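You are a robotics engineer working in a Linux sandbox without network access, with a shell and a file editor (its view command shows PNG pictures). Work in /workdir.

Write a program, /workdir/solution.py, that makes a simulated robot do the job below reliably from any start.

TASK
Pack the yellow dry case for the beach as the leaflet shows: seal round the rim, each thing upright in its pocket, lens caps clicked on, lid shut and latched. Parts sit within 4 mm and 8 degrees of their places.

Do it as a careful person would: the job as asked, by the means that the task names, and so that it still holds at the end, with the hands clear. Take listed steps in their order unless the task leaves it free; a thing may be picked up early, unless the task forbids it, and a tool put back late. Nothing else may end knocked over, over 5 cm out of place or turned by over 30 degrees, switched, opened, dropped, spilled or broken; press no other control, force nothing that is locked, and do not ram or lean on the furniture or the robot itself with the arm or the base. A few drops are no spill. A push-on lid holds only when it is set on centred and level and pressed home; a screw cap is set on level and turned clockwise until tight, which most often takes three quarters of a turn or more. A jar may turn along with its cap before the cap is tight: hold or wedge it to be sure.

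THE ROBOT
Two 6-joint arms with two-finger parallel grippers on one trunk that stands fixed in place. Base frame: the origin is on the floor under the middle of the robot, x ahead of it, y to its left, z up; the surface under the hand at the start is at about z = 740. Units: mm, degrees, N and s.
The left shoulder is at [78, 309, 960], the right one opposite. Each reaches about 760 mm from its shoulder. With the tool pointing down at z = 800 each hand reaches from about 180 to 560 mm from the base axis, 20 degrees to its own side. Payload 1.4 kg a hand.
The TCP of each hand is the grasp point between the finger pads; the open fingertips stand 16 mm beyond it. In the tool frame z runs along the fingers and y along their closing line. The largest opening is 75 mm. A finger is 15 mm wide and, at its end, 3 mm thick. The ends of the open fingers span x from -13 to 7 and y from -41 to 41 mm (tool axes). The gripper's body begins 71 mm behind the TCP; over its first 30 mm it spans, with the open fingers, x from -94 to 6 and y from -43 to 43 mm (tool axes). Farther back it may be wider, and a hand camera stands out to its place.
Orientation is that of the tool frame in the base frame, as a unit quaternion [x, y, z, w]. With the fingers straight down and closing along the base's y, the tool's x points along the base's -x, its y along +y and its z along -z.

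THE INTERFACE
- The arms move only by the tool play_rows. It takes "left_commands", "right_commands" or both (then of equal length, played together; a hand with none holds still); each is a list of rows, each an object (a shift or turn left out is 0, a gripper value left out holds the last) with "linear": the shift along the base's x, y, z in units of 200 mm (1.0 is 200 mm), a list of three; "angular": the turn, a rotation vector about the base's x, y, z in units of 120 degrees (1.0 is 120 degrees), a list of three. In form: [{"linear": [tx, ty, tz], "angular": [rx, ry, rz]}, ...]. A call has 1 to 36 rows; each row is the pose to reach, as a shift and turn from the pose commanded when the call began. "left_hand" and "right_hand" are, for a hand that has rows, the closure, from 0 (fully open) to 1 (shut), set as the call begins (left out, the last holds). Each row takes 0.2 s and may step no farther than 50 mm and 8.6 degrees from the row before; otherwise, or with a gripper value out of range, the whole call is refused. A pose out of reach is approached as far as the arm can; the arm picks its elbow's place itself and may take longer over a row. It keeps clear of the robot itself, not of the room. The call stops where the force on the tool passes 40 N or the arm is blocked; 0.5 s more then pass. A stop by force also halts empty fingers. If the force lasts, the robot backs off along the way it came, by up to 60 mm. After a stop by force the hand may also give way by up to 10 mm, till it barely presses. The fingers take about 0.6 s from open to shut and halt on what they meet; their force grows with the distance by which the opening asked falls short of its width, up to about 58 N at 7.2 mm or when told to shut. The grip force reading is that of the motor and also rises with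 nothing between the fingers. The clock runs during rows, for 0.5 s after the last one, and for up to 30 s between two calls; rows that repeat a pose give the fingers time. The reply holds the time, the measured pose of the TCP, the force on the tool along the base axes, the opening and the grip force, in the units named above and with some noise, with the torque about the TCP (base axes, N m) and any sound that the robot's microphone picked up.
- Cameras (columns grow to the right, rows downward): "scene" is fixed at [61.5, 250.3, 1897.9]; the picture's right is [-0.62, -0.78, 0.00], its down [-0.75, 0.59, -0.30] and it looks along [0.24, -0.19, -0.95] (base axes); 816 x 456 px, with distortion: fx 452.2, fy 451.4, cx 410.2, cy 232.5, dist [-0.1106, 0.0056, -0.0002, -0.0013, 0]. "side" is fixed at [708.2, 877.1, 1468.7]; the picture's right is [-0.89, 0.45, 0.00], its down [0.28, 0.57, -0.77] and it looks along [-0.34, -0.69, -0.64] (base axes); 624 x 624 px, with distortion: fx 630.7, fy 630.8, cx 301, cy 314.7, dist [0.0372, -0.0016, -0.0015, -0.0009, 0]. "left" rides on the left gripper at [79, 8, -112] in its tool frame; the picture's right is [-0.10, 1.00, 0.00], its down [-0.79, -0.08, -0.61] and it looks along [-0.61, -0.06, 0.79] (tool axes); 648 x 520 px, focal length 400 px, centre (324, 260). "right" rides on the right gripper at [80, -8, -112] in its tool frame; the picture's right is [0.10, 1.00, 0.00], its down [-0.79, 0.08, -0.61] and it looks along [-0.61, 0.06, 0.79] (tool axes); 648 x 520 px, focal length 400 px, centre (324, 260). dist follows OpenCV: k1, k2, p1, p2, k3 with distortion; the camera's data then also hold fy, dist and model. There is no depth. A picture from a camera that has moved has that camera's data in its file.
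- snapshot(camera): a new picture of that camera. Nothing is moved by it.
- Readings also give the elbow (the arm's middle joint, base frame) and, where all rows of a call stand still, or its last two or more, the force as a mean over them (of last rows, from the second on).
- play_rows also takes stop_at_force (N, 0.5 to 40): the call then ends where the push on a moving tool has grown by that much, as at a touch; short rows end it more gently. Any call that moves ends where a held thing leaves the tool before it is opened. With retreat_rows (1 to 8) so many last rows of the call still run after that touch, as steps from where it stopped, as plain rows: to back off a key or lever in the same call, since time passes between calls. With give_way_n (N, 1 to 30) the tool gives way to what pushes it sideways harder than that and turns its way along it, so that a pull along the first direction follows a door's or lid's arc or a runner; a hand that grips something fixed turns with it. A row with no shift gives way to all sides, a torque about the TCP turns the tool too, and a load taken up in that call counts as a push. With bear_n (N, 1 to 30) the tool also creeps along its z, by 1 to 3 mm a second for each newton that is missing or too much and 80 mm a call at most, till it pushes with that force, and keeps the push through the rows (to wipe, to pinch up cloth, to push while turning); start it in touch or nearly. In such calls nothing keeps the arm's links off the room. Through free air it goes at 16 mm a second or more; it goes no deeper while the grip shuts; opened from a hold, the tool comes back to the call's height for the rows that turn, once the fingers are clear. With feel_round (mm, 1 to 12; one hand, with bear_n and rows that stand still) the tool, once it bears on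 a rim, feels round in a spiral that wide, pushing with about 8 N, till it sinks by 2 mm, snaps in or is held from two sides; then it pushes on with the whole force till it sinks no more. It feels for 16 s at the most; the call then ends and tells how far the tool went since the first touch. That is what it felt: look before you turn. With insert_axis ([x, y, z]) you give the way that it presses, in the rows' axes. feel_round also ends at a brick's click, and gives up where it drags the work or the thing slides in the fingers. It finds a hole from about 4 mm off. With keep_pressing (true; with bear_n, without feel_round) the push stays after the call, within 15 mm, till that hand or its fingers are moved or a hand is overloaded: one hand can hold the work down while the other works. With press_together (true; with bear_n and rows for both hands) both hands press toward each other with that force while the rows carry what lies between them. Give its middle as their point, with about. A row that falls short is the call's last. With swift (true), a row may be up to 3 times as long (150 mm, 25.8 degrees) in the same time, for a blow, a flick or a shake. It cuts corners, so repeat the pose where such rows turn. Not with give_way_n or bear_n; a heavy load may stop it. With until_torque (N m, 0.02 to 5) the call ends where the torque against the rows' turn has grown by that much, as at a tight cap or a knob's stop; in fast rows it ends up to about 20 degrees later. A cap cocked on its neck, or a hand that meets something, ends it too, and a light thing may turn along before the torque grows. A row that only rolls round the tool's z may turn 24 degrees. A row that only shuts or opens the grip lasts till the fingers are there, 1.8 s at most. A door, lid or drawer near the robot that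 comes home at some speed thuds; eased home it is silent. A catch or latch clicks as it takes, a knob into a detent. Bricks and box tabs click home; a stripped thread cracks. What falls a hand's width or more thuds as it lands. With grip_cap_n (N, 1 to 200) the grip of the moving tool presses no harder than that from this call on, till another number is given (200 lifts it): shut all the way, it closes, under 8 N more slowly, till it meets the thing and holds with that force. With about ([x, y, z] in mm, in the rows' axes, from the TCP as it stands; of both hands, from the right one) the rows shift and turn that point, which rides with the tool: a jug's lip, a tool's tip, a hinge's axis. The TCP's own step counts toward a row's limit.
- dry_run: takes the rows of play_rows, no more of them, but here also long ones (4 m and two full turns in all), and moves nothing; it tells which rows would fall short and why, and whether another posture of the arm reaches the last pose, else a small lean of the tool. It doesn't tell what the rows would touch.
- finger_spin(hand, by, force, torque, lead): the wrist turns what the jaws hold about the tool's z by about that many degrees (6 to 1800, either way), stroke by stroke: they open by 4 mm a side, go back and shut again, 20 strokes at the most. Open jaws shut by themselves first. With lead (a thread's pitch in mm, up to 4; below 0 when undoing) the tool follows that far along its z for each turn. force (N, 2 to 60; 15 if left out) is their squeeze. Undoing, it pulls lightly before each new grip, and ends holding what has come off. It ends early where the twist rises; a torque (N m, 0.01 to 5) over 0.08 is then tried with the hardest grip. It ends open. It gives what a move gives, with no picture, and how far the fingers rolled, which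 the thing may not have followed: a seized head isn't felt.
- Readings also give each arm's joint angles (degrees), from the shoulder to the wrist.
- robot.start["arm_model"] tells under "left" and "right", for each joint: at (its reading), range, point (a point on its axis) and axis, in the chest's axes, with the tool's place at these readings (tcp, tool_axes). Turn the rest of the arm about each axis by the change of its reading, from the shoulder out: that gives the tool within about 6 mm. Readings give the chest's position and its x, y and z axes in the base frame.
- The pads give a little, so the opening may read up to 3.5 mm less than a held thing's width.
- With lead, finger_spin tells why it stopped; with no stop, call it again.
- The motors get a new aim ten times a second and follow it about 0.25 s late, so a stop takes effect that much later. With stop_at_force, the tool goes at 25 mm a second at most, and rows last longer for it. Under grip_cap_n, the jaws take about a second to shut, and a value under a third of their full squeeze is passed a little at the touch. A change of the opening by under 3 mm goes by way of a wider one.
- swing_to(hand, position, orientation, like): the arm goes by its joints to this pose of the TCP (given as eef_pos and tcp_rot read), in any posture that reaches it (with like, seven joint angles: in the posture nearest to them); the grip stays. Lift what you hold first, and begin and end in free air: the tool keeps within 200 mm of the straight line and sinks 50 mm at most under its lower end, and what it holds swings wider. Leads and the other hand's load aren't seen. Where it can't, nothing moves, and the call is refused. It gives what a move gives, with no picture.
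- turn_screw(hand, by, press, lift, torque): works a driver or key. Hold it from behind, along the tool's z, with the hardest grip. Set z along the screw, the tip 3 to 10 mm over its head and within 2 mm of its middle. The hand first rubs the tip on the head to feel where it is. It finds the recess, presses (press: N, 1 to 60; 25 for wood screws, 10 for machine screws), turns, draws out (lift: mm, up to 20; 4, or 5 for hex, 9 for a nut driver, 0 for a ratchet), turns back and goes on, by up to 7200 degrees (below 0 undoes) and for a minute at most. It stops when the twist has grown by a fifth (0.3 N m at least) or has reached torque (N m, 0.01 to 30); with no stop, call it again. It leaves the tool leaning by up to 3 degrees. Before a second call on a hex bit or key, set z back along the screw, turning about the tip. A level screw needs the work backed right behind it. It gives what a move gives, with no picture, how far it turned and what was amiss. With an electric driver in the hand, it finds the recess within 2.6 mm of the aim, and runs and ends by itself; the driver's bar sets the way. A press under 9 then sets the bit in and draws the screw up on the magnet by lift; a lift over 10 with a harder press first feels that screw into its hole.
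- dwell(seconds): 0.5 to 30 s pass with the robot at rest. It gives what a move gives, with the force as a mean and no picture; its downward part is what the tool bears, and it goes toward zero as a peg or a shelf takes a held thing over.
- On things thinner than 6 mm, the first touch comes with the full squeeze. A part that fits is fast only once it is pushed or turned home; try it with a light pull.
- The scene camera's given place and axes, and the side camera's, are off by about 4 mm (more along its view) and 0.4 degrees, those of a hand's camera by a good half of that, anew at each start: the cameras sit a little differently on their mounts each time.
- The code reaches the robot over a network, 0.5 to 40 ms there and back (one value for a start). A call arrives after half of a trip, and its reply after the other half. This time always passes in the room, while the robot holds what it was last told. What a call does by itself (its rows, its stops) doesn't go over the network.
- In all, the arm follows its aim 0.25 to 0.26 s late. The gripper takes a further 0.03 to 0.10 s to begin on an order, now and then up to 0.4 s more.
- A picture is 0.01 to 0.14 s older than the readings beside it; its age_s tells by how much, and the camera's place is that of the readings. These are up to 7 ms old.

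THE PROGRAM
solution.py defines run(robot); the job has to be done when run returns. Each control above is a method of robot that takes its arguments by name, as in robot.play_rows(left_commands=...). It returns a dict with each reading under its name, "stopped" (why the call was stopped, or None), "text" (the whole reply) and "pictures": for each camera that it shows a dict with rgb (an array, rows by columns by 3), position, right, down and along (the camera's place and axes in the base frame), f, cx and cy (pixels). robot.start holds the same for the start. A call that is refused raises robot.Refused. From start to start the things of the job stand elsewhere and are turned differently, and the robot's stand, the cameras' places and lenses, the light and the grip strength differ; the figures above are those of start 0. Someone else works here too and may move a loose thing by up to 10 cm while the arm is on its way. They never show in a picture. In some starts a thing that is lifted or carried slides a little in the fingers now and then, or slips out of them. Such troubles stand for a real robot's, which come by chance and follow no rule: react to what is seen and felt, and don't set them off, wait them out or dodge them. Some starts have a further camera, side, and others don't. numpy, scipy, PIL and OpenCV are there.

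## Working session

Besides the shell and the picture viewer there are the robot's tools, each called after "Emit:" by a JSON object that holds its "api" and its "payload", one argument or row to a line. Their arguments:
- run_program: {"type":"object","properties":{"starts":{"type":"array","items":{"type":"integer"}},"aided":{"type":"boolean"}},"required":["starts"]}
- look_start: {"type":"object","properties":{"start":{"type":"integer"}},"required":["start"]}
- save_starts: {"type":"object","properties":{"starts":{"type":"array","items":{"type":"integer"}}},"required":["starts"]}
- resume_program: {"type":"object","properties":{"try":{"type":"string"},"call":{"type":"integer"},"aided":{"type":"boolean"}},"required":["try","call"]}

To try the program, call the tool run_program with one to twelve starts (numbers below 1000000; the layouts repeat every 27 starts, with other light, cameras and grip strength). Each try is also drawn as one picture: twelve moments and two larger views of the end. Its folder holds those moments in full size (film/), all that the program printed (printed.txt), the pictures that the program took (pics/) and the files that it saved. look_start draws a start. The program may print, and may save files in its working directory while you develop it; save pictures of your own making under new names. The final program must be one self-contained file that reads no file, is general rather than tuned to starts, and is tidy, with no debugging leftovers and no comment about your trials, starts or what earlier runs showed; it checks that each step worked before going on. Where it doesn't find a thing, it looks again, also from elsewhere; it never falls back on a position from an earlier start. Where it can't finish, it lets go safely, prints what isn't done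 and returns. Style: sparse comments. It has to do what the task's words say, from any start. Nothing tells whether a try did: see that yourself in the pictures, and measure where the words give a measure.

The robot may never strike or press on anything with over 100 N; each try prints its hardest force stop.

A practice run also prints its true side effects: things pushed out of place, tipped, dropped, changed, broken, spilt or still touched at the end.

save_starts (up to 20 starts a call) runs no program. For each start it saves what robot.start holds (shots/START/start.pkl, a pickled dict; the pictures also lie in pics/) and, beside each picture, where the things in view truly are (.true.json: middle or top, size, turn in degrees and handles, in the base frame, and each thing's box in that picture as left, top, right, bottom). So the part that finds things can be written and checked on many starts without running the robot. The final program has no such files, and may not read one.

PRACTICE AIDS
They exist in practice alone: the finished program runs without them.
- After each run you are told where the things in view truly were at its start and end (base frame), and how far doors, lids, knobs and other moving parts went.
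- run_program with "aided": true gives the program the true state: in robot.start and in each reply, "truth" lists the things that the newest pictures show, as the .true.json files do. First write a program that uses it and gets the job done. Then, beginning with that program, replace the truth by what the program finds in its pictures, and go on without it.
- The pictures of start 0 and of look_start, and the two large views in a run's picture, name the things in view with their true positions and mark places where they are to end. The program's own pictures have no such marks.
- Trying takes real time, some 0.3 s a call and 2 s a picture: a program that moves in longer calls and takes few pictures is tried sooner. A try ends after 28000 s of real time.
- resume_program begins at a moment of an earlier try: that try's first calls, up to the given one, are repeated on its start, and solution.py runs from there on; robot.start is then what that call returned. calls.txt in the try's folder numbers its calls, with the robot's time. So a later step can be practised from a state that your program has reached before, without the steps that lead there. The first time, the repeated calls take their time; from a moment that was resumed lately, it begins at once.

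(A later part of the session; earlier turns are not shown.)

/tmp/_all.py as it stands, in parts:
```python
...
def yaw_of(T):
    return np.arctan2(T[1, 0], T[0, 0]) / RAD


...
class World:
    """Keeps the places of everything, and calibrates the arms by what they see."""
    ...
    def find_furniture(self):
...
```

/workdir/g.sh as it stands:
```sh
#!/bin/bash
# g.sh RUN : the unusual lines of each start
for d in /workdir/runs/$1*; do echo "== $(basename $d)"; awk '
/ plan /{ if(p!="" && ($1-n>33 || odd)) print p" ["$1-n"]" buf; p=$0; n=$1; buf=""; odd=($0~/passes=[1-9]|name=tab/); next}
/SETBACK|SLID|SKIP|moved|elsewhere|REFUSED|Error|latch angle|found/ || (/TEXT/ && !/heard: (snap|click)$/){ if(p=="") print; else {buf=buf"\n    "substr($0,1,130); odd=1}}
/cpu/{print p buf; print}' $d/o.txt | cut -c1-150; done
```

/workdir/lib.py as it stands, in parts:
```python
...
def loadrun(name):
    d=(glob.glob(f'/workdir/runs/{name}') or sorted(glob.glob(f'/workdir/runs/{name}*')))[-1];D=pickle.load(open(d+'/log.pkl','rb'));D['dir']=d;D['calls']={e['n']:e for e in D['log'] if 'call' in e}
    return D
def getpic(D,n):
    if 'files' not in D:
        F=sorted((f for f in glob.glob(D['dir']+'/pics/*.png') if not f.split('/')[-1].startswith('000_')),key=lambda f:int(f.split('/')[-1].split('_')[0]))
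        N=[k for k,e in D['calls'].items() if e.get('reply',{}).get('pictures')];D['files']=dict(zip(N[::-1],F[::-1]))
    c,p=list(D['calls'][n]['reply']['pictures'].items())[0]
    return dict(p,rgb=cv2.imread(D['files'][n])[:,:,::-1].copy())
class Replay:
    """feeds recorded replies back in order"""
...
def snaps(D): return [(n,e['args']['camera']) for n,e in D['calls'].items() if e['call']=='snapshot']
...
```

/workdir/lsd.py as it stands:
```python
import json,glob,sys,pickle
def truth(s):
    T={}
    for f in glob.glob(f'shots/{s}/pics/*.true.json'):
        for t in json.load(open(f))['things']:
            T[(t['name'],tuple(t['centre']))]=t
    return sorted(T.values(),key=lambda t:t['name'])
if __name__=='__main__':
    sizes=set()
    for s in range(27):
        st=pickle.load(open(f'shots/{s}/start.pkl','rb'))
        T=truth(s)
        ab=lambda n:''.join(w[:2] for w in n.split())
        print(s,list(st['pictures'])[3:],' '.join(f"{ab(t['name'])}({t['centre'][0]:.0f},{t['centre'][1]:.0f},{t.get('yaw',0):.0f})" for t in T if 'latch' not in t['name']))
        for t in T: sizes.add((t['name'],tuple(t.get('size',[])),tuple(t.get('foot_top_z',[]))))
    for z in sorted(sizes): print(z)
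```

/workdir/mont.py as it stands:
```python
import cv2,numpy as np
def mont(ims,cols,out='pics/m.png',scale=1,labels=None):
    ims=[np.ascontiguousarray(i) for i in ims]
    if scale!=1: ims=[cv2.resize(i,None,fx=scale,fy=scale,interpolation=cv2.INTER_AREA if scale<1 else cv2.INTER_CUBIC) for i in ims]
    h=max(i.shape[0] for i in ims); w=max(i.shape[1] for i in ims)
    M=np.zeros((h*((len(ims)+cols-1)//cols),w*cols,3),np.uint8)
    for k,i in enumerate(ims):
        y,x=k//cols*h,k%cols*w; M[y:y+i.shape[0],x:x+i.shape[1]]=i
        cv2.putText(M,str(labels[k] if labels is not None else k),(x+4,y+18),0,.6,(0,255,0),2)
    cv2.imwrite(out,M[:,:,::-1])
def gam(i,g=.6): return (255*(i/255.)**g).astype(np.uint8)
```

Emit:
{"api": "run_program", "payload": {
  "starts": [5,59,29,31,33,34,35,37,38,39,46,49],
  "aided": true
}}

```text
start 5: the program ran to its end; ended at 1073 s after 479 calls; force stops 0; side effects: none; picture: runs/031_start5/film.png
truly, at the start (base frame, mm): dry case middle [468.0, 100.0, 766.0], turned -90.0 degrees; wide lens middle [309.0, 238.0, 767.0], turned 27.0 degrees; macro lens middle [340.0, 532.0, 771.0], turned 90.0 degrees; spare phone middle [601.0, -167.0, 779.0], turned -111.0 degrees; camera card middle [568.0, -112.0, 762.0], turned -111.0 degrees; camera card middle [540.0, -187.0, 762.0], turned -111.0 degrees; orange power bank middle [475.0, -132.0, 769.0], turned -83.0 degrees; spare battery middle [336.0, -274.0, 766.0], turned -139.0 degrees; spare battery middle [285.0, 158.0, 766.0], turned 92.0 degrees; spare battery middle [526.0, -341.0, 766.0], turned -147.0 degrees; pocket card reader middle [298.0, -180.0, 763.0], turned 179.0 degrees; silica gel canister middle [438.0, -273.0, 763.0],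 turned -104.0 degrees; case seal middle [571.0, 443.0, 746.0], turned 33.0 degrees; large lens cap middle [307.0, 633.0, 746.0], turned 161.0 degrees; small lens cap middle [302.0, -2.0, 746.0], turned -17.0 degrees; left dry case latch middle [342.0, 168.0, 769.0], turned to 65.0 degrees (shut 0.0, open 65.0)
truly, at the end (base frame, mm): dry case middle [468.0, 100.0, 766.0], turned -90.0 degrees; wide lens middle [507.0, 184.0, 779.0], turned 102.0 degrees; macro lens middle [427.0, 184.0, 783.0], turned 0.0 degrees; spare phone middle [523.0, 62.0, 785.0], turned -90.0 degrees; camera card middle [413.0, 3.0, 779.0], turned -90.0 degrees; camera card middle [445.0, 2.0, 779.0], turned -90.0 degrees; orange power bank middle [480.0, 84.0, 781.0], turned -90.0 degrees; spare battery middle [425.0, 99.0, 778.0], turned -90.0 degrees; spare battery middle [424.0, 126.0, 778.0], turned 90.0 degrees; spare battery middle [425.0, 70.0, 778.0], turned -90.0 degrees; pocket card reader middle [425.0, 39.0, 775.0], turned 90.0 degrees; silica gel canister middle [479.0, 3.0, 775.0], turned 136.0 degrees; case seal middle [469.0, 100.0, 782.0], turned 90.0 degrees; large lens cap middle [507.0, 184.0, 806.0], turned 105.0 degrees; small lens cap middle [427.0, 184.0, 814.0], turned 88.0 degrees; left dry case latch middle [343.0, 168.0, 769.0], turned to 65.0 degrees (shut 0.0, open 65.0)
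truly, parts that move: left dry case latch turns from 0 (shut) to 65 (open) degrees: 65 at the start, 65 to 65 on the way, 65 at the end; dry case lid turns from 0 (shut) to 122 (open) degrees: 122 at the start, -0 to 122 on the way, -0 at the end; right dry case latch turns from 0 (shut) to 65 (open) degrees: 65 at the start, 65 to 65 on the way, 65 at the end
Stopped: the right arm was stopped on its way: out of reach. Not done: latch, latch.

start 59: the program ran to its end; ended at 1079 s after 470 calls; force stops 0; side effects: none; picture: runs/031_start59/film.png
truly, at the start (base frame, mm): dry case middle [468.0, 100.0, 766.0], turned -90.0 degrees; wide lens middle [309.0, 238.0, 767.0], turned 27.0 degrees; macro lens middle [340.0, 532.0, 771.0], turned 90.0 degrees; spare phone middle [601.0, -167.0, 779.0], turned -111.0 degrees; camera card middle [568.0, -112.0, 762.0], turned -111.0 degrees; camera card middle [540.0, -187.0, 762.0], turned -111.0 degrees; orange power bank middle [475.0, -132.0, 769.0], turned -83.0 degrees; spare battery middle [336.0, -274.0, 766.0], turned -139.0 degrees; spare battery middle [285.0, 158.0, 766.0], turned 92.0 degrees; spare battery middle [526.0, -341.0, 766.0], turned -147.0 degrees; pocket card reader middle [298.0, -180.0, 763.0], turned 179.0 degrees; silica gel canister middle [438.0, -273.0, 763.0], turned -104.0 degrees; case seal middle [571.0, 443.0, 746.0], turned 33.0 degrees; large lens cap middle [307.0, 633.0, 746.0], turned 161.0 degrees; small lens cap middle [302.0, -2.0, 746.0], turned -17.0 degrees; left dry case latch middle [342.0, 168.0, 769.0], turned to 65.0 degrees (shut 0.0, open 65.0)
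truly, at the end (base frame, mm): dry case middle [468.0, 100.0, 766.0], turned -90.0 degrees; wide lens middle [508.0, 184.0, 779.0], turned 88.0 degrees; macro lens middle [427.0, 185.0, 783.0], turned 0.0 degrees; spare phone middle [523.0, 62.0, 785.0], turned -90.0 degrees; camera card middle [413.0, 3.0, 779.0], turned -90.0 degrees; camera card middle [445.0, 3.0, 779.0], turned -90.0 degrees; orange power bank middle [480.0, 85.0, 781.0], turned -90.0 degrees; spare battery middle [423.0, 99.0, 778.0], turned -90.0 degrees; spare battery middle [425.0, 127.0, 778.0], turned 92.0 degrees; spare battery middle [423.0, 70.0, 778.0], turned -90.0 degrees; pocket card reader middle [425.0, 38.0, 775.0], turned 90.0 degrees; silica gel canister middle [480.0, 3.0, 775.0], turned 138.0 degrees; case seal middle [469.0, 100.0, 782.0], turned 90.0 degrees; large lens cap middle [508.0, 184.0, 806.0], turned -153.0 degrees; small lens cap middle [427.0, 185.0, 814.0], turned 88.0 degrees; left dry case latch middle [343.0, 168.0, 769.0], turned to 65.0 degrees (shut 0.0, open 65.0)
truly, parts that move: left dry case latch turns from 0 (shut) to 65 (open) degrees: 65 at the start, 65 to 65 on the way, 65 at the end; dry case lid turns from 0 (shut) to 122 (open) degrees: 122 at the start, -0 to 122 on the way, -0 at the end; right dry case latch turns from 0 (shut) to 65 (open) degrees: 65 at the start, 65 to 65 on the way, 65 at the end
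Stopped: the right arm was stopped on its way: out of reach. Not done: latch, latch.

start 29: the program ran to its end; ended at 1109 s after 507 calls; force stops 0; side effects: none; picture: runs/031_start29/film.png
truly, at the start (base frame, mm): dry case middle [467.0, 100.0, 766.0], turned -90.0 degrees; wide lens middle [402.0, 665.0, 767.0], turned -75.0 degrees; macro lens middle [609.0, 536.0, 771.0], turned 83.0 degrees; spare phone middle [573.0, -228.0, 779.0], turned -94.0 degrees; camera card middle [526.0, -185.0, 762.0], turned -94.0 degrees; camera card middle [520.0, -265.0, 762.0], turned -94.0 degrees; orange power bank middle [390.0, -133.0, 769.0], turned -49.0 degrees; spare battery middle [358.0, -385.0, 766.0], turned 20.0 degrees; spare battery middle [644.0, -166.0, 766.0], turned 104.0 degrees; spare battery middle [345.0, -212.0, 766.0], turned -91.0 degrees; pocket card reader middle [529.0, -108.0, 763.0], turned -130.0 degrees; silica gel canister middle [308.0, -136.0, 763.0], turned 105.0 degrees; case seal middle [687.0, 349.0, 746.0], turned -1.0 degrees; large lens cap middle [442.0, 419.0, 746.0], turned -90.0 degrees; small lens cap middle [360.0, 558.0, 746.0], turned 71.0 degrees; left dry case latch middle [342.0, 168.0, 769.0], turned to 65.0 degrees (shut 0.0, open 65.0)
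truly, at the end (base frame, mm): dry case middle [468.0, 101.0, 766.0], turned -90.0 degrees; wide lens middle [508.0, 184.0, 779.0], turned 78.0 degrees; macro lens middle [427.0, 184.0, 783.0], turned -33.0 degrees; spare phone middle [523.0, 62.0, 785.0], turned -90.0 degrees; camera card middle [413.0, 2.0, 779.0], turned -90.0 degrees; camera card middle [444.0, 3.0, 779.0], turned -90.0 degrees; orange power bank middle [480.0, 85.0, 781.0], turned -90.0 degrees; spare battery middle [425.0, 128.0, 778.0], turned 90.0 degrees; spare battery middle [425.0, 70.0, 778.0], turned 90.0 degrees; spare battery middle [424.0, 98.0, 778.0], turned -90.0 degrees; pocket card reader middle [424.0, 40.0, 775.0], turned -90.0 degrees; silica gel canister middle [479.0, 3.0, 775.0], turned 26.0 degrees; case seal middle [468.0, 100.0, 782.0], turned -90.0 degrees; large lens cap middle [508.0, 184.0, 806.0], turned 134.0 degrees; small lens cap middle [427.0, 184.0, 814.0], turned 57.0 degrees; left dry case latch middle [363.0, 169.0, 787.0], turned to 0.0 degrees (shut 0.0, open 65.0)
truly, parts that move: left dry case latch turns from 0 (shut) to 65 (open) degrees: 65 at the start, 0 to 65 on the way, 0 at the end; dry case lid turns from 0 (shut) to 122 (open) degrees: 122 at the start, -0 to 122 on the way, -0 at the end; right dry case latch turns from 0 (shut) to 65 (open) degrees: 65 at the start, -0 to 65 on the way, 0 at the end
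done

start 31: the program ran to its end; ended at 982 s after 498 calls; force stops 0; side effects: none; picture: runs/031_start31/film.png
truly, at the start (base frame, mm): dry case middle [493.0, 154.0, 766.0], turned -93.0 degrees; wide lens middle [343.0, 633.0, 767.0], turned 171.0 degrees; macro lens middle [316.0, 413.0, 771.0], turned 95.0 degrees; spare phone middle [562.0, -166.0, 779.0], turned -87.0 degrees; camera card middle [510.0, -129.0, 762.0], turned -87.0 degrees; camera card middle [514.0, -209.0, 762.0], turned -87.0 degrees; orange power bank middle [388.0, -56.0, 769.0], turned -76.0 degrees; spare battery middle [320.0, 23.0, 766.0], turned -143.0 degrees; spare battery middle [524.0, -27.0, 766.0], turned -124.0 degrees; spare battery middle [588.0, -32.0, 766.0], turned -139.0 degrees; pocket card reader middle [417.0, -216.0, 763.0], turned 128.0 degrees; silica gel canister middle [451.0, -108.0, 763.0], turned 151.0 degrees; case seal middle [694.0, 514.0, 746.0], turned 43.0 degrees; large lens cap middle [453.0, 550.0, 746.0], turned 46.0 degrees; small lens cap middle [398.0, 347.0, 746.0], turned -106.0 degrees; left dry case latch middle [370.0, 228.0, 769.0], turned to 65.0 degrees (shut 0.0, open 65.0)
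truly, at the end (base frame, mm): dry case middle [492.0, 155.0, 766.0], turned -93.0 degrees; wide lens middle [535.0, 236.0, 779.0], turned -87.0 degrees; macro lens middle [456.0, 243.0, 783.0], turned 2.0 degrees; spare phone middle [544.0, 115.0, 785.0], turned -93.0 degrees; camera card middle [463.0, 59.0, 779.0], turned -93.0 degrees; camera card middle [430.0, 60.0, 779.0], turned -93.0 degrees; orange power bank middle [502.0, 140.0, 781.0], turned -93.0 degrees; spare battery middle [450.0, 184.0, 778.0], turned -93.0 degrees; spare battery middle [449.0, 157.0, 778.0], turned -93.0 degrees; spare battery middle [447.0, 128.0, 778.0], turned -93.0 degrees; pocket card reader middle [445.0, 97.0, 775.0], turned 87.0 degrees; silica gel canister middle [498.0, 57.0, 775.0], turned 163.0 degrees; case seal middle [492.0, 155.0, 782.0], turned 87.0 degrees; large lens cap middle [535.0, 236.0, 806.0], turned -137.0 degrees; small lens cap middle [456.0, 243.0, 814.0], turned 146.0 degrees; left dry case latch middle [391.0, 229.0, 787.0], turned to 0.0 degrees (shut 0.0, open 65.0)
truly, parts that move: left dry case latch turns from 0 (shut) to 65 (open) degrees: 65 at the start, 0 to 65 on the way, 0 at the end; right dry case latch turns from 0 (shut) to 65 (open) degrees: 65 at the start, -0 to 65 on the way, 0 at the end; dry case lid turns from 0 (shut) to 122 (open) degrees: 122 at the start, -0 to 122 on the way, -0 at the end
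done

start 33: the program ran to its end; ended at 1007 s after 491 calls; force stops 0; side effects: none; picture: runs/031_start33/film.png
truly, at the start (base frame, mm): dry case middle [442.0, 109.0, 766.0], turned -94.0 degrees; wide lens middle [267.0, 645.0, 767.0], turned 23.0 degrees; macro lens middle [297.0, 331.0, 771.0], turned 109.0 degrees; spare phone middle [547.0, -208.0, 779.0], turned -65.0 degrees; camera card middle [484.0, -193.0, 762.0], turned -65.0 degrees; camera card middle [518.0, -266.0, 762.0], turned -65.0 degrees; orange power bank middle [247.0, 27.0, 769.0], turned -67.0 degrees; spare battery middle [299.0, -119.0, 766.0], turned -174.0 degrees; spare battery middle [241.0, -236.0, 766.0], turned -15.0 degrees; spare battery middle [361.0, -80.0, 766.0], turned 55.0 degrees; pocket card reader middle [457.0, -369.0, 763.0], turned 14.0 degrees; silica gel canister middle [335.0, -327.0, 763.0], turned -103.0 degrees; case seal middle [589.0, 412.0, 746.0], turned -17.0 degrees; large lens cap middle [296.0, 452.0, 746.0], turned 124.0 degrees; small lens cap middle [236.0, 248.0, 746.0], turned -74.0 degrees; left dry case latch middle [321.0, 185.0, 769.0], turned to 65.0 degrees (shut 0.0, open 65.0)
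truly, at the end (base frame, mm): dry case middle [442.0, 108.0, 766.0], turned -94.0 degrees; wide lens middle [487.0, 190.0, 779.0], turned -41.0 degrees; macro lens middle [407.0, 195.0, 783.0], turned 16.0 degrees; spare phone middle [495.0, 68.0, 785.0], turned -93.0 degrees; camera card middle [413.0, 13.0, 779.0], turned -93.0 degrees; camera card middle [381.0, 14.0, 779.0], turned -93.0 degrees; orange power bank middle [453.0, 93.0, 781.0], turned -93.0 degrees; spare battery middle [400.0, 138.0, 778.0], turned -93.0 degrees; spare battery middle [397.0, 80.0, 778.0], turned -93.0 degrees; spare battery middle [397.0, 108.0, 778.0], turned -93.0 degrees; pocket card reader middle [395.0, 50.0, 775.0], turned 86.0 degrees; silica gel canister middle [448.0, 10.0, 775.0], turned 45.0 degrees; case seal middle [442.0, 109.0, 782.0], turned -94.0 degrees; large lens cap middle [487.0, 190.0, 806.0], turned 45.0 degrees; small lens cap middle [407.0, 195.0, 814.0], turned -78.0 degrees; left dry case latch middle [342.0, 183.0, 787.0], turned to 0.0 degrees (shut 0.0, open 65.0)
truly, parts that move: left dry case latch turns from 0 (shut) to 65 (open) degrees: 65 at the start, 0 to 65 on the way, 0 at the end; right dry case latch turns from 0 (shut) to 65 (open) degrees: 65 at the start, 0 to 65 on the way, 0 at the end; dry case lid turns from 0 (shut) to 122 (open) degrees: 122 at the start, -0 to 122 on the way, -0 at the end
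done

start 34: the program ran to its end; ended at 1361 s after 615 calls; force stops 0; side effects: none; picture: runs/031_start34/film.png
truly, at the start (base frame, mm): dry case middle [520.0, 104.0, 766.0], turned -104.0 degrees; wide lens middle [321.0, 610.0, 767.0], turned 27.0 degrees; macro lens middle [332.0, 335.0, 771.0], turned 11.0 degrees; spare phone middle [546.0, -272.0, 779.0], turned -105.0 degrees; camera card middle [508.0, -220.0, 762.0], turned -105.0 degrees; camera card middle [487.0, -297.0, 762.0], turned -105.0 degrees; orange power bank middle [363.0, -104.0, 769.0], turned -21.0 degrees; spare battery middle [376.0, -303.0, 766.0], turned 54.0 degrees; spare battery middle [327.0, -406.0, 766.0], turned 107.0 degrees; spare battery middle [641.0, -134.0, 766.0], turned 0.0 degrees; pocket card reader middle [492.0, -95.0, 763.0], turned 59.0 degrees; silica gel canister middle [373.0, -185.0, 763.0], turned -21.0 degrees; case seal middle [639.0, 503.0, 746.0], turned -30.0 degrees; large lens cap middle [407.0, 519.0, 746.0], turned -91.0 degrees; small lens cap middle [298.0, 190.0, 746.0], turned 167.0 degrees; left dry case latch middle [415.0, 200.0, 769.0], turned to 65.0 degrees (shut 0.0, open 65.0)
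truly, at the end (base frame, mm): dry case middle [521.0, 103.0, 766.0], turned -104.0 degrees; wide lens middle [581.0, 175.0, 779.0], turned -178.0 degrees; macro lens middle [502.0, 193.0, 783.0], turned -91.0 degrees; spare phone middle [565.0, 53.0, 785.0], turned -104.0 degrees; camera card middle [473.0, 14.0, 779.0], turned -104.0 degrees; camera card middle [444.0, 22.0, 779.0], turned -104.0 degrees; orange power bank middle [529.0, 84.0, 781.0], turned 76.0 degrees; spare battery middle [472.0, 84.0, 778.0], turned 76.0 degrees; spare battery middle [478.0, 113.0, 778.0], turned -104.0 degrees; spare battery middle [485.0, 141.0, 778.0], turned 76.0 degrees; pocket card reader middle [463.0, 54.0, 775.0], turned 75.0 degrees; silica gel canister middle [509.0, 6.0, 775.0], turned 10.0 degrees; case seal middle [522.0, 104.0, 782.0], turned -104.0 degrees; large lens cap middle [581.0, 175.0, 806.0], turned -120.0 degrees; small lens cap middle [502.0, 193.0, 814.0], turned 123.0 degrees; left dry case latch middle [436.0, 194.0, 787.0], turned to 0.0 degrees (shut 0.0, open 65.0)
truly, parts that move: left dry case latch turns from 0 (shut) to 65 (open) degrees: 65 at the start, 0 to 65 on the way, 0 at the end; right dry case latch turns from 0 (shut) to 65 (open) degrees: 65 at the start, 0.1 to 65 on the way, 0.1 at the end; dry case lid turns from 0 (shut) to 122 (open) degrees: 122 at the start, -0 to 122 on the way, -0 at the end
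done

start 35: the program ran to its end; ended at 907 s after 465 calls; force stops 0; side effects: none; picture: runs/031_start35/film.png
truly, at the start (base frame, mm): dry case middle [435.0, 107.0, 766.0], turned -90.0 degrees; wide lens middle [249.0, 626.0, 767.0], turned 145.0 degrees; macro lens middle [273.0, 244.0, 771.0], turned -6.0 degrees; spare phone middle [514.0, -232.0, 779.0], turned -93.0 degrees; camera card middle [466.0, -189.0, 762.0], turned -93.0 degrees; camera card middle [462.0, -269.0, 762.0], turned -93.0 degrees; orange power bank middle [315.0, -202.0, 769.0], turned -151.0 degrees; spare battery middle [590.0, -91.0, 766.0], turned 41.0 degrees; spare battery middle [295.0, 4.0, 766.0], turned 15.0 degrees; spare battery middle [307.0, -74.0, 766.0], turned 20.0 degrees; pocket card reader middle [429.0, -348.0, 763.0], turned -82.0 degrees; silica gel canister middle [407.0, -250.0, 763.0], turned 173.0 degrees; case seal middle [484.0, 395.0, 746.0], turned 0.0 degrees; large lens cap middle [269.0, 470.0, 746.0], turned -100.0 degrees; small lens cap middle [430.0, 564.0, 746.0], turned 42.0 degrees; right dry case latch middle [309.0, 39.0, 769.0], turned to 65.0 degrees (shut 0.0, open 65.0)
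truly, at the end (base frame, mm): dry case middle [435.0, 107.0, 766.0], turned -90.0 degrees; wide lens middle [475.0, 191.0, 779.0], turned 70.0 degrees; macro lens middle [394.0, 192.0, 783.0], turned -96.0 degrees; spare phone middle [490.0, 68.0, 785.0], turned -90.0 degrees; camera card middle [411.0, 8.0, 779.0], turned -90.0 degrees; camera card middle [379.0, 8.0, 779.0], turned -90.0 degrees; orange power bank middle [446.0, 91.0, 781.0], turned -91.0 degrees; spare battery middle [392.0, 77.0, 778.0], turned 90.0 degrees; spare battery middle [390.0, 134.0, 778.0], turned 90.0 degrees; spare battery middle [392.0, 106.0, 778.0], turned -90.0 degrees; pocket card reader middle [392.0, 45.0, 775.0], turned -90.0 degrees; silica gel canister middle [445.0, 10.0, 775.0], turned 98.0 degrees; case seal middle [435.0, 106.0, 782.0], turned -90.0 degrees; large lens cap middle [475.0, 191.0, 806.0], turned -40.0 degrees; small lens cap middle [394.0, 192.0, 814.0], turned 58.0 degrees; left dry case latch middle [330.0, 175.0, 787.0], turned to 0.0 degrees (shut 0.0, open 65.0)
truly, parts that move: right dry case latch turns from 0 (shut) to 65 (open) degrees: 65 at the start, -0 to 65 on the way, 0.1 at the end; left dry case latch turns from 0 (shut) to 65 (open) degrees: 65 at the start, -0 to 65 on the way, 0 at the end; dry case lid turns from 0 (shut) to 122 (open) degrees: 122 at the start, -0 to 122 on the way, -0 at the end
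done

start 37: the program ran to its end; ended at 1167 s after 540 calls; force stops 0; side effects: none; picture: runs/031_start37/film.png
truly, at the start (base frame, mm): dry case middle [517.0, 3.0, 766.0], turned -85.0 degrees; wide lens middle [443.0, 529.0, 767.0], turned 8.0 degrees; macro lens middle [306.0, 365.0, 771.0], turned 155.0 degrees; spare phone middle [580.0, -344.0, 779.0], turned -82.0 degrees; camera card middle [525.0, -311.0, 762.0], turned -82.0 degrees; camera card middle [536.0, -390.0, 762.0], turned -82.0 degrees; orange power bank middle [336.0, -378.0, 769.0], turned -161.0 degrees; spare battery middle [355.0, -173.0, 766.0], turned 169.0 degrees; spare battery middle [404.0, -278.0, 766.0], turned 63.0 degrees; spare battery middle [408.0, -216.0, 766.0], turned -51.0 degrees; pocket card reader middle [458.0, -230.0, 763.0], turned -127.0 degrees; silica gel canister middle [352.0, -236.0, 763.0], turned -105.0 degrees; case seal middle [693.0, 285.0, 746.0], turned -176.0 degrees; large lens cap middle [341.0, 13.0, 746.0], turned -95.0 degrees; small lens cap middle [412.0, 243.0, 746.0], turned 2.0 degrees; left dry case latch middle [386.0, 60.0, 769.0], turned to 65.0 degrees (shut 0.0, open 65.0)
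truly, at the end (base frame, mm): dry case middle [517.0, 3.0, 766.0], turned -85.0 degrees; wide lens middle [549.0, 91.0, 779.0], turned -16.0 degrees; macro lens middle [469.0, 84.0, 783.0], turned -154.0 degrees; spare phone middle [576.0, -30.0, 785.0], turned -85.0 degrees; camera card middle [501.0, -96.0, 779.0], turned -85.0 degrees; camera card middle [469.0, -99.0, 779.0], turned -85.0 degrees; orange power bank middle [530.0, -12.0, 781.0], turned 95.0 degrees; spare battery middle [472.0, 26.0, 778.0], turned 95.0 degrees; spare battery middle [473.0, -3.0, 778.0], turned 95.0 degrees; spare battery middle [476.0, -32.0, 778.0], turned -85.0 degrees; pocket card reader middle [478.0, -62.0, 775.0], turned -84.0 degrees; silica gel canister middle [536.0, -93.0, 775.0], turned -86.0 degrees; case seal middle [517.0, 4.0, 782.0], turned 95.0 degrees; large lens cap middle [549.0, 91.0, 806.0], turned -15.0 degrees; small lens cap middle [469.0, 84.0, 814.0], turned -8.0 degrees; left dry case latch middle [407.0, 62.0, 787.0], turned to 0.0 degrees (shut 0.0, open 65.0)
truly, parts that move: left dry case latch turns from 0 (shut) to 65 (open) degrees: 65 at the start, -0 to 65 on the way, 0 at the end; right dry case latch turns from 0 (shut) to 65 (open) degrees: 65 at the start, 0 to 65 on the way, 0 at the end; dry case lid turns from 0 (shut) to 122 (open) degrees: 122 at the start, -0 to 122 on the way, -0 at the end
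done

start 38: the program ran to its end; ended at 1210 s after 570 calls; force stops 0; side effects: none; picture: runs/031_start38/film.png
truly, at the start (base frame, mm): dry case middle [405.0, 26.0, 766.0], turned -9.0 degrees; wide lens middle [273.0, 536.0, 767.0], turned 113.0 degrees; macro lens middle [269.0, 320.0, 771.0], turned 26.0 degrees; spare phone middle [517.0, -264.0, 779.0], turned -92.0 degrees; camera card middle [469.0, -222.0, 762.0], turned -92.0 degrees; camera card middle [465.0, -302.0, 762.0], turned -92.0 degrees; orange power bank middle [324.0, -407.0, 769.0], turned -39.0 degrees; spare battery middle [354.0, -177.0, 766.0], turned 102.0 degrees; spare battery middle [299.0, -262.0, 766.0], turned 65.0 degrees; spare battery middle [259.0, -313.0, 766.0], turned -51.0 degrees; pocket card reader middle [361.0, -249.0, 763.0], turned 171.0 degrees; silica gel canister middle [577.0, -346.0, 763.0], turned -134.0 degrees; case seal middle [513.0, 393.0, 746.0], turned 32.0 degrees; large lens cap middle [281.0, 396.0, 746.0], turned -97.0 degrees; small lens cap middle [250.0, 240.0, 746.0], turned 83.0 degrees; left dry case latch middle [319.0, -87.0, 769.0], turned to 65.0 degrees (shut 0.0, open 65.0)
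truly, at the end (base frame, mm): dry case middle [406.0, 26.0, 766.0], turned -9.0 degrees; wide lens middle [328.0, 77.0, 779.0], turned 153.0 degrees; macro lens middle [317.0, 0.0, 783.0], turned -14.0 degrees; spare phone middle [451.0, 76.0, 785.0], turned -8.0 degrees; camera card middle [494.0, -43.0, 779.0], turned -8.0 degrees; camera card middle [500.0, -12.0, 779.0], turned -9.0 degrees; orange power bank middle [423.0, 36.0, 781.0], turned -9.0 degrees; spare battery middle [373.0, -12.0, 778.0], turned 172.0 degrees; spare battery middle [402.0, -16.0, 778.0], turned -8.0 degrees; spare battery middle [430.0, -21.0, 778.0], turned -9.0 degrees; pocket card reader middle [460.0, -26.0, 775.0], turned 171.0 degrees; silica gel canister middle [505.0, 23.0, 775.0], turned -97.0 degrees; case seal middle [405.0, 28.0, 782.0], turned -9.0 degrees; large lens cap middle [328.0, 77.0, 806.0], turned -105.0 degrees; small lens cap middle [317.0, 0.0, 814.0], turned -136.0 degrees; left dry case latch middle [323.0, -67.0, 787.0], turned to 0.0 degrees (shut 0.0, open 65.0)
truly, parts that move: left dry case latch turns from 0 (shut) to 65 (open) degrees: 65 at the start, -0 to 65 on the way, 0 at the end; dry case lid turns from 0 (shut) to 122 (open) degrees: 122 at the start, -0 to 122 on the way, -0 at the end; right dry case latch turns from 0 (shut) to 65 (open) degrees: 65 at the start, -0 to 65 on the way, 0 at the end
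done

start 39: the program ran to its end; ended at 1297 s after 597 calls; force stops 0; side effects: none; picture: runs/031_start39/film.png
truly, at the start (base frame, mm): dry case middle [510.0, 104.0, 766.0], turned -90.0 degrees; wide lens middle [456.0, 539.0, 767.0], turned 27.0 degrees; macro lens middle [426.0, 388.0, 771.0], turned -23.0 degrees; spare phone middle [665.0, -142.0, 779.0], turned -86.0 degrees; camera card middle [612.0, -105.0, 762.0], turned -86.0 degrees; camera card middle [618.0, -185.0, 762.0], turned -86.0 degrees; orange power bank middle [542.0, -336.0, 769.0], turned -23.0 degrees; spare battery middle [352.0, 126.0, 766.0], turned 68.0 degrees; spare battery middle [535.0, -160.0, 766.0], turned -38.0 degrees; spare battery middle [483.0, -99.0, 766.0], turned -60.0 degrees; pocket card reader middle [379.0, -122.0, 763.0], turned -91.0 degrees; silica gel canister middle [403.0, -313.0, 763.0], turned 32.0 degrees; case seal middle [678.0, 436.0, 746.0], turned -109.0 degrees; large lens cap middle [346.0, 298.0, 746.0], turned 160.0 degrees; small lens cap middle [432.0, 310.0, 746.0], turned 69.0 degrees; right dry case latch middle [384.0, 37.0, 769.0], turned to 65.0 degrees (shut 0.0, open 65.0)
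truly, at the end (base frame, mm): dry case middle [502.0, 109.0, 766.0], turned -87.0 degrees; wide lens middle [536.0, 194.0, 779.0], turned 149.0 degrees; macro lens middle [458.0, 191.0, 783.0], turned -111.0 degrees; spare phone middle [560.0, 74.0, 785.0], turned -87.0 degrees; camera card middle [484.0, 10.0, 779.0], turned -87.0 degrees; camera card middle [556.0, -125.0, 775.0], turned -79.0 degrees; orange power bank middle [514.0, 94.0, 781.0], turned 93.0 degrees; spare battery middle [458.0, 133.0, 778.0], turned 93.0 degrees; spare battery middle [461.0, 76.0, 778.0], turned -87.0 degrees; spare battery middle [460.0, 104.0, 778.0], turned -87.0 degrees; pocket card reader middle [463.0, 45.0, 775.0], turned -87.0 degrees; silica gel canister middle [519.0, 12.0, 775.0], turned 67.0 degrees; case seal middle [502.0, 108.0, 782.0], turned -87.0 degrees; large lens cap middle [536.0, 194.0, 806.0], turned -62.0 degrees; small lens cap middle [458.0, 191.0, 814.0], turned 26.0 degrees; left dry case latch middle [373.0, 170.0, 769.0], turned to 65.0 degrees (shut 0.0, open 65.0)
truly, parts that move: right dry case latch turns from 0 (shut) to 65 (open) degrees: 65 at the start, 65 to 65 on the way, 65 at the end; left dry case latch turns from 0 (shut) to 65 (open) degrees: 65 at the start, 65 to 65 on the way, 65 at the end; dry case lid turns from 0 (shut) to 122 (open) degrees: 122 at the start, 78.5 to 122 on the way, 122 at the end
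SKIP the stand is not to be found
Stopped: the lid does not shut. Not done: card, lid, latch, latch.

start 46: the program ran to its end; ended at 86 s after 26 calls; force stops 0; side effects: none; picture: runs/031_start46/film.png
truly, at the start (base frame, mm): dry case middle [454.0, 207.0, 766.0], turned -59.0 degrees; wide lens middle [163.0, 731.0, 767.0], turned 173.0 degrees; macro lens middle [243.0, 617.0, 771.0], turned -176.0 degrees; spare phone middle [522.0, -105.0, 779.0], turned -93.0 degrees; camera card middle [474.0, -62.0, 762.0], turned -93.0 degrees; camera card middle [470.0, -142.0, 762.0], turned -93.0 degrees; orange power bank middle [358.0, -143.0, 769.0], turned -136.0 degrees; spare battery middle [312.0, -67.0, 766.0], turned -179.0 degrees; spare battery middle [191.0, 1.0, 766.0], turned -148.0 degrees; spare battery middle [249.0, 108.0, 766.0], turned -79.0 degrees; pocket card reader middle [262.0, 42.0, 763.0], turned -26.0 degrees; silica gel canister middle [184.0, 70.0, 763.0], turned -7.0 degrees; case seal middle [542.0, 554.0, 746.0], turned 16.0 degrees; large lens cap middle [232.0, 433.0, 746.0], turned -88.0 degrees; small lens cap middle [248.0, 237.0, 746.0], turned 166.0 degrees; right dry case latch middle [381.0, 85.0, 769.0], turned to 65.0 degrees (shut 0.0, open 65.0)
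truly, at the end (base frame, mm): dry case middle [454.0, 207.0, 766.0], turned -59.0 degrees; wide lens middle [163.0, 731.0, 767.0], turned 173.0 degrees; macro lens middle [243.0, 617.0, 771.0], turned -176.0 degrees; spare phone middle [522.0, -105.0, 779.0], turned -93.0 degrees; camera card middle [474.0, -62.0, 762.0], turned -93.0 degrees; camera card middle [470.0, -142.0, 762.0], turned -93.0 degrees; orange power bank middle [358.0, -143.0, 769.0], turned -136.0 degrees; spare battery middle [312.0, -67.0, 766.0], turned -179.0 degrees; spare battery middle [191.0, 1.0, 766.0], turned -148.0 degrees; spare battery middle [249.0, 108.0, 766.0], turned -79.0 degrees; pocket card reader middle [262.0, 42.0, 763.0], turned -26.0 degrees; silica gel canister middle [184.0, 70.0, 763.0], turned -7.0 degrees; case seal middle [542.0, 554.0, 746.0], turned 16.0 degrees; large lens cap middle [232.0, 433.0, 746.0], turned -88.0 degrees; small lens cap middle [248.0, 237.0, 746.0], turned 166.0 degrees; left dry case latch middle [311.0, 202.0, 769.0], turned to 65.0 degrees (shut 0.0, open 65.0)
truly, parts that move: right dry case latch turns from 0 (shut) to 65 (open) degrees: 65 at the start, 65 to 65 on the way, 65 at the end; left dry case latch turns from 0 (shut) to 65 (open) degrees: 65 at the start, 65 to 65 on the way, 65 at the end; dry case lid turns from 0 (shut) to 122 (open) degrees: 122 at the start, 122 to 122 on the way, 122 at the end
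Stopped: the left camera does not find the case. Not done: seal, wide lens, macro lens, large cap, small cap, power bank, phone, battery, battery, battery, canister, card reader, card, card, lid, latch, latch.

start 49: the program ran to its end; ended at 1095 s after 518 calls; force stops 0; side effects: none; picture: runs/031_start49/film.png
truly, at the start (base frame, mm): dry case middle [433.0, 168.0, 766.0], turned -96.0 degrees; wide lens middle [339.0, 443.0, 767.0], turned 91.0 degrees; macro lens middle [236.0, 440.0, 771.0], turned -153.0 degrees; spare phone middle [498.0, -173.0, 779.0], turned -120.0 degrees; camera card middle [475.0, -113.0, 762.0], turned -120.0 degrees; camera card middle [435.0, -182.0, 762.0], turned -120.0 degrees; orange power bank middle [281.0, -240.0, 769.0], turned 154.0 degrees; spare battery middle [283.0, -83.0, 766.0], turned -167.0 degrees; spare battery middle [259.0, -152.0, 766.0], turned -81.0 degrees; spare battery middle [599.0, -191.0, 766.0], turned -11.0 degrees; pocket card reader middle [264.0, -26.0, 763.0], turned -160.0 degrees; silica gel canister middle [367.0, -18.0, 763.0], turned -79.0 degrees; case seal middle [536.0, 557.0, 746.0], turned 91.0 degrees; large lens cap middle [313.0, 577.0, 746.0], turned -112.0 degrees; small lens cap middle [246.0, 96.0, 746.0], turned 55.0 degrees; left dry case latch middle [315.0, 248.0, 769.0], turned to 65.0 degrees (shut 0.0, open 65.0)
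truly, at the end (base frame, mm): dry case middle [433.0, 168.0, 766.0], turned -96.0 degrees; wide lens middle [481.0, 247.0, 779.0], turned 85.0 degrees; macro lens middle [401.0, 256.0, 783.0], turned 112.0 degrees; spare phone middle [485.0, 125.0, 785.0], turned -96.0 degrees; camera card middle [399.0, 73.0, 779.0], turned -96.0 degrees; camera card middle [368.0, 75.0, 779.0], turned -96.0 degrees; orange power bank middle [444.0, 151.0, 781.0], turned -96.0 degrees; spare battery middle [393.0, 199.0, 778.0], turned -96.0 degrees; spare battery middle [390.0, 170.0, 778.0], turned -96.0 degrees; spare battery middle [388.0, 142.0, 778.0], turned 84.0 degrees; pocket card reader middle [383.0, 111.0, 775.0], turned -96.0 degrees; silica gel canister middle [436.0, 70.0, 775.0], turned -174.0 degrees; case seal middle [433.0, 167.0, 782.0], turned 84.0 degrees; large lens cap middle [481.0, 247.0, 806.0], turned -177.0 degrees; small lens cap middle [401.0, 256.0, 814.0], turned -11.0 degrees; left dry case latch middle [336.0, 246.0, 787.0], turned to 0.0 degrees (shut 0.0, open 65.0)
truly, parts that move: left dry case latch turns from 0 (shut) to 65 (open) degrees: 65 at the start, 0 to 65 on the way, 0 at the end; dry case lid turns from 0 (shut) to 122 (open) degrees: 122 at the start, -0 to 122 on the way, -0 at the end; right dry case latch turns from 0 (shut) to 65 (open) degrees: 65 at the start, -0 to 65 on the way, 0 at the end
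done
```

```bash
cd /workdir; ./g.sh 031 | cut -c1-170 | head -120; grep TEXT runs/031_start5/o.txt | tail -2; cat runs/031_start46/o.txt | cut -c1-120
```

```text
== 031_start29
45 plan name=seal hand=left cost=1.4 passes=0 tilt=15 [19]
    53 SETBACK why=the seal is not in the fingers
64 plan name=seal hand=left cost=7.6 passes=0 tilt=45 [38]
181 plan name=small cap hand=left cost=0.8 passes=0 tilt=5 [30]
    203 TEXT the left tool went since the first touch: [-0.3, -0.2, 0.0]
452 plan name=lid hand=left end=0 yaw=90 tilts=[62.5 37.5] [20]
    467 TEXT heard: thud
491 plan name=latch hand=left end=0 yaw=90 tilts=[17.5 35. ]
507 cpu 65
== 031_start31
149 plan name=small cap hand=left cost=0.8 passes=0 tilt=5 [30]
    172 TEXT the left tool went since the first touch: [-2.2, -0.4, -0.4] | heard: snap | stopped in row 3 (left hand): it sank and be
204 plan name=phone hand=right cost=8.9 passes=0 tilt=55 [36]
    231 TEXT the right tool went since the first touch: [1.2, -2.5, -6.2] | stopped in row 3 (right hand): it sank and bears again, or
426 plan name=lid hand=left end=0 yaw=90 tilts=[62.5 40. ] [20]
    441 TEXT heard: thud
446 plan name=latch hand=left end=0 yaw=90 tilts=[17.5 35. ] [15]
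    461 latch angle=30
479 plan name=latch hand=left end=0 yaw=90 tilts=[17.5 35. ]
498 cpu 62
== 031_start33
47 plan name=seal hand=left cost=0.9 passes=0 tilt=5 [35]
134 plan name=large cap hand=left cost=0.8 passes=0 tilt=5 [31]
    158 TEXT the left tool went since the first touch: [-1.6, -0.8, -5.3] | heard: snap | stopped in row 3 (left hand): it sank and be
433 plan name=lid hand=left end=3 yaw=90 tilts=[52.5 35. ] [20]
    450 TEXT heard: thud
472 plan name=latch hand=left end=0 yaw=90 tilts=[15. 32.5]
491 cpu 66
== 031_start34
48 plan name=seal hand=left cost=1.0 passes=0 tilt=15 [34]
82 plan name=wide lens hand=left cost=0.7 passes=0 tilt=20 [12]
    84 SETBACK why=missing
145 plan name=large cap hand=left cost=1.3 passes=0 tilt=20 [31]
    169 TEXT the left tool went since the first touch: [0.5, -0.1, -0.1]
176 plan name=small cap hand=left cost=0.8 passes=0 tilt=5 [79]
    198 TEXT the left tool went since the first touch: [-0.3, -0.7, -0.6]
    214 TEXT the left tool went since the first touch: [0.0, -0.8, 0.6]
    229 TEXT the left tool went since the first touch: [-0.9, -1.2, -0.1]
    245 TEXT the left tool went since the first touch: [0.1, -3.2, -5.4] | stopped in row 3 (left hand): it sank and bears again, or i
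312 plan name=battery hand=right cost=2.5 passes=0 tilt=45 [44]
    336 TEXT the right tool went since the first touch: [-0.4, -4.1, -0.4]
493 plan name=card hand=right cost=0.4 passes=0 tilt=15 [35]
    517 TEXT the right tool went since the first touch: [0.2, -0.3, 0.2]
528 plan name=lid hand=left end=0 yaw=90 tilts=[72.5 40. ] [19]
    542 TEXT heard: thud
547 plan name=latch hand=left end=0 yaw=90 tilts=[17.5 35. ] [16]
    563 latch angle=35
563 plan name=latch hand=left end=0 yaw=90 tilts=[27.5 35. ] [14]
    577 latch angle=35
598 plan name=latch hand=right end=0 yaw=-90 tilts=[-17.5 -27.5]
615 cpu 79
== 031_start35
411 plan name=lid hand=left end=3 yaw=90 tilts=[52.5 32.5] [19]
    427 TEXT heard: thud
448 plan name=latch hand=left end=0 yaw=90 tilts=[12.5 32.5]
465 cpu 63
== 031_start37
44 plan name=seal hand=left cost=1.2 passes=0 tilt=5 [35]
159 plan name=small cap hand=left cost=0.8 passes=0 tilt=5 [18]
    166 SETBACK why=the small cap is not in the fingers
230 plan name=phone hand=right cost=18.4 passes=3 tilt=15 [67]
479 plan name=lid hand=left end=0 yaw=90 tilts=[87.5 42.5] [20]
    493 TEXT heard: thud
520 plan name=latch hand=left end=0 yaw=90 tilts=[17.5 35. ]
540 cpu 81
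== 031_start38
254 plan name=power bank hand=right cost=0.4 passes=0 tilt=20 [26]
    265 SLID name=power bank q=0.93/122
280 plan name=phone hand=right cost=9.2 passes=2 tilt=0 [50]
407 plan name=canister hand=right cost=1.6 passes=0 tilt=30 [30]
    430 TEXT the right tool went since the first touch: [-0.2, -0.4, 0.0]
550 plan name=latch hand=right end=0 yaw=90 tilts=[17.5 35. ]
570 cpu 98
== 031_start39
210 plan name=phone hand=right cost=24.3 passes=1 tilt=40 [41]
304 plan name=battery hand=right cost=1.6 passes=0 tilt=30 [31]
    328 TEXT the right tool went since the first touch: [-0.1, -0.2, -0.2]
384 plan name=card hand=right cost=8.8 passes=0 tilt=25 [7]
    386 elsewhere d=[2.5 -0.1 0.5 -0.9 5.9 0.5] room=8.5 slack=-0.1
    386 SETBACK why=the card needs another grasp
418 plan name=card hand=right cost=16.7 passes=0 tilt=15 [89]
    420 SETBACK why=missing
    505 SKIP why=the stand is not to be found
507 plan name=lid hand=left end=0 yaw=90 tilts=[70. 40.] [22]
    519 TEXT left hand out of reach, approached as far as the arm can: row 1 (row 1: the arm can't take that pose from this posture; s
529 plan name=lid hand=left end=0 yaw=90 tilts=[70. 40.] [23]
    542 TEXT left hand out of reach, approached as far as the arm can: row 1 (row 1: the arm can't take that pose from this posture; s
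552 plan name=lid hand=left end=0 yaw=90 tilts=[70. 40.] [23]
    565 TEXT left hand out of reach, approached as far as the arm can: row 1 (row 1: the arm can't take that pose from this posture; s
575 plan name=lid hand=left end=0 yaw=90 tilts=[70. 40.]
    588 TEXT left hand out of reach, approached as far as the arm can: row 1 (row 1: the arm can't take that pose from this posture; s
597 cpu 124
== 031_start46
1 TEXT head pan, tilt: [28.7, 62.6]
2 TEXT head pan, tilt: [28.7, 62.6]
4 TEXT head pan, tilt: [28.7, 62.6]
5 TEXT head pan, tilt: [28.7, 62.6]
6 TEXT head pan, tilt: [28.7, 62.6]
8 TEXT head pan, tilt: [28.7, 62.6]
10 TEXT head pan, tilt: [28.7, 62.6]
12 TEXT head pan, tilt: [28.7, 62.6]
14 TEXT head pan, tilt: [28.7, 62.6]
16 TEXT head pan, tilt: [28.7, 62.6]
18 TEXT head pan, tilt: [28.7, 62.6]
20 TEXT head pan, tilt: [28.7, 62.6]
22 TEXT head pan, tilt: [28.7, 62.6]
24 TEXT head pan, tilt: [28.7, 62.6]
26 TEXT head pan, tilt: [28.7, 62.6]

26 cpu 27
== 031_start49
40 plan name=seal hand=left cost=0.9 passes=0 tilt=5 [34]
172 plan name=power bank hand=right cost=9.3 passes=2 tilt=0 [56]
228 plan name=phone hand=right cost=2.2 passes=0 tilt=40 [45]
    240 SLID name=phone q=0.98/81
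    248 TEXT the right tool went since the first touch: [2.6, 2.3, -1.9]
    264 TEXT the right tool went since the first touch: [-2.8, 4.2, -3.6]
    268 TEXT right hand out of reach, approached as far as the arm can: row 1 (row 1: the arm can't take that pose from this posture; 
326 plan name=battery hand=right cost=1.3 passes=0 tilt=25 [31]
470 TEXT heard: thud
477 TEXT right hand out of reach, approached as far as the arm can: row 28 (row 28: the arm would meet the other arm; short by 14.0 mm and 3.0 degrees)
1 TEXT head pan, tilt: [28.7, 62.6]
2 TEXT head pan, tilt: [28.7, 62.6]
4 TEXT head pan, tilt: [28.7, 62.6]
5 TEXT head pan, tilt: [28.7, 62.6]
6 TEXT head pan, tilt: [28.7, 62.6]
7 case d=[-3.7 1.3 8.1 -0.3 -0.4 -0.1] q=0.28/718
8 TEXT head pan, tilt: [28.7, 62.6]
9 case d=[-2.8 -2.2 -2.5 -0.6 0.4 0.4] q=0.27/714
10 TEXT head pan, tilt: [28.7, 62.6]
11 case d=[-3.9 -1.2 0.9 -0.2 0.1 -0.1] q=0.23/679
12 TEXT head pan, tilt: [28.7, 62.6]
13 case d=[-0.3 2.1 4.5 -0.5 -1.4 0.4] q=0.27/671
14 TEXT head pan, tilt: [28.7, 62.6]
15 case d=[-8.3 -22.6 9. -1.3 0.3 0.5] q=0.24/680
16 TEXT head pan, tilt: [28.7, 62.6]
17 case d=[-4.7 -2.1 1.4 -0.4 -0.1 0. ] q=0.27/685
18 TEXT head pan, tilt: [28.7, 62.6]
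19 case d=[-4.2 -2.1 0.1 -0.5 -0.1 0.2] q=0.28/766
20 TEXT head pan, tilt: [28.7, 62.6]
21 case d=[-1.2 24.3 5.1 1.7 -1.9 -0. ] q=0.26/720
22 TEXT head pan, tilt: [28.7, 62.6]
23 case d=[-6.6 -2.2 -0.1 -1. 0.2 0. ] q=0.27/732
24 TEXT head pan, tilt: [28.7, 62.6]
25 case d=[-3.4 -2.1 0.3 -0.4 -0.3 0.3] q=0.23/707
26 TEXT head pan, tilt: [28.7, 62.6]
26 cpu 27
```

```bash
cd /workdir; export OMP_NUM_THREADS=1; grep -l "head pan" runs/*/o.txt | sed 's/.*start//; s/\/.*//' | sort -un | xargs; grep "out of reach" runs/031_start{39,49,59}/o.txt | cut -c1-330; python3 - <<'E'
from lib import *
D=loadrun('031_start46');print(D['start']['text'][-400:]);print(snaps(D)[:4],list(D['start']['pictures']))
print({k:v for k,v in D['start']['pictures']['scene'].items() if k!='rgb'})
ims=[cv2.resize(gam(p['rgb']),(520,400)) for p in (getpic(D,3),getpic(D,7),getpic(D,9))]
cv2.imwrite('pics/m.png',np.hstack(ims)[:,:,::-1])
w=World(Replay(D));w.find_furniture();print(w.case[:2,3],yaw_of(w.case),w.front_x)
E
```

```text
22 46
runs/031_start39/o.txt:519 TEXT left hand out of reach, approached as far as the arm can: row 1 (row 1: the arm can't take that pose from this posture; short by 0.0 mm and 3.0 degrees)
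runs/031_start39/o.txt:542 TEXT left hand out of reach, approached as far as the arm can: row 1 (row 1: the arm can't take that pose from this posture; short by 0.0 mm and 3.0 degrees)
runs/031_start39/o.txt:565 TEXT left hand out of reach, approached as far as the arm can: row 1 (row 1: the arm can't take that pose from this posture; short by 0.0 mm and 5.0 degrees)
runs/031_start39/o.txt:588 TEXT left hand out of reach, approached as far as the arm can: row 1 (row 1: the arm can't take that pose from this posture; short by 0.0 mm and 4.0 degrees)
runs/031_start49/o.txt:268 TEXT right hand out of reach, approached as far as the arm can: row 1 (row 1: the arm can't take that pose from this posture; short by 0.0 mm and 4.0 degrees)
runs/031_start59/o.txt:468 TEXT right hand out of reach, approached as far as the arm can: row 28 (row 28: the arm would meet the other arm; short by 11.0 mm and 2.0 degrees)
3.8, 1.4, 970.5]
right_tcp_rot: [-0.001, 1.0, 0.001, 0.001]
right_wrist_force: [0.4, -0.8, 0.1]
right_torque: [0.01, 0.0, -0.01]
right_grip_width: 75.1
right_grip_force: 0.1
right_joint angles: [49.5, 28.1, 0.0, 71.6, 80.2, 90.0, 49.4]
right_elbow: [154.0, -189.9, 1192.8]
chest position: [0.1, -0.1, 960.1]
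chest axes: [[1.0, 0.0, 0.0], [0.0, 1.0, 0.0], [0.0, 0.0, 1.0]]
head pan, tilt: [28.7, 62.6]
[(3, 'scene'), (7, 'left'), (9, 'left'), (11, 'left')] ['scene', 'right', 'left', 'side']
{'position': array([  10.4,   30.9, 1485.6]), 'right': array([ 0.48, -0.88,  0.  ]), 'down': array([-0.78, -0.43, -0.46]), 'along': array([ 0.4 ,  0.22, -0.89]), 'f': 453.4, 'cx': 410.2, 'cy': 232.5, 'fy': 452.5, 'dist': array([-0.11,  0.01, -0.  , -0.  ,  0.  ]), 'model': 'radial', 'age_s': 0.046}
[450.45 211.37] 120.23189294466326 125
```

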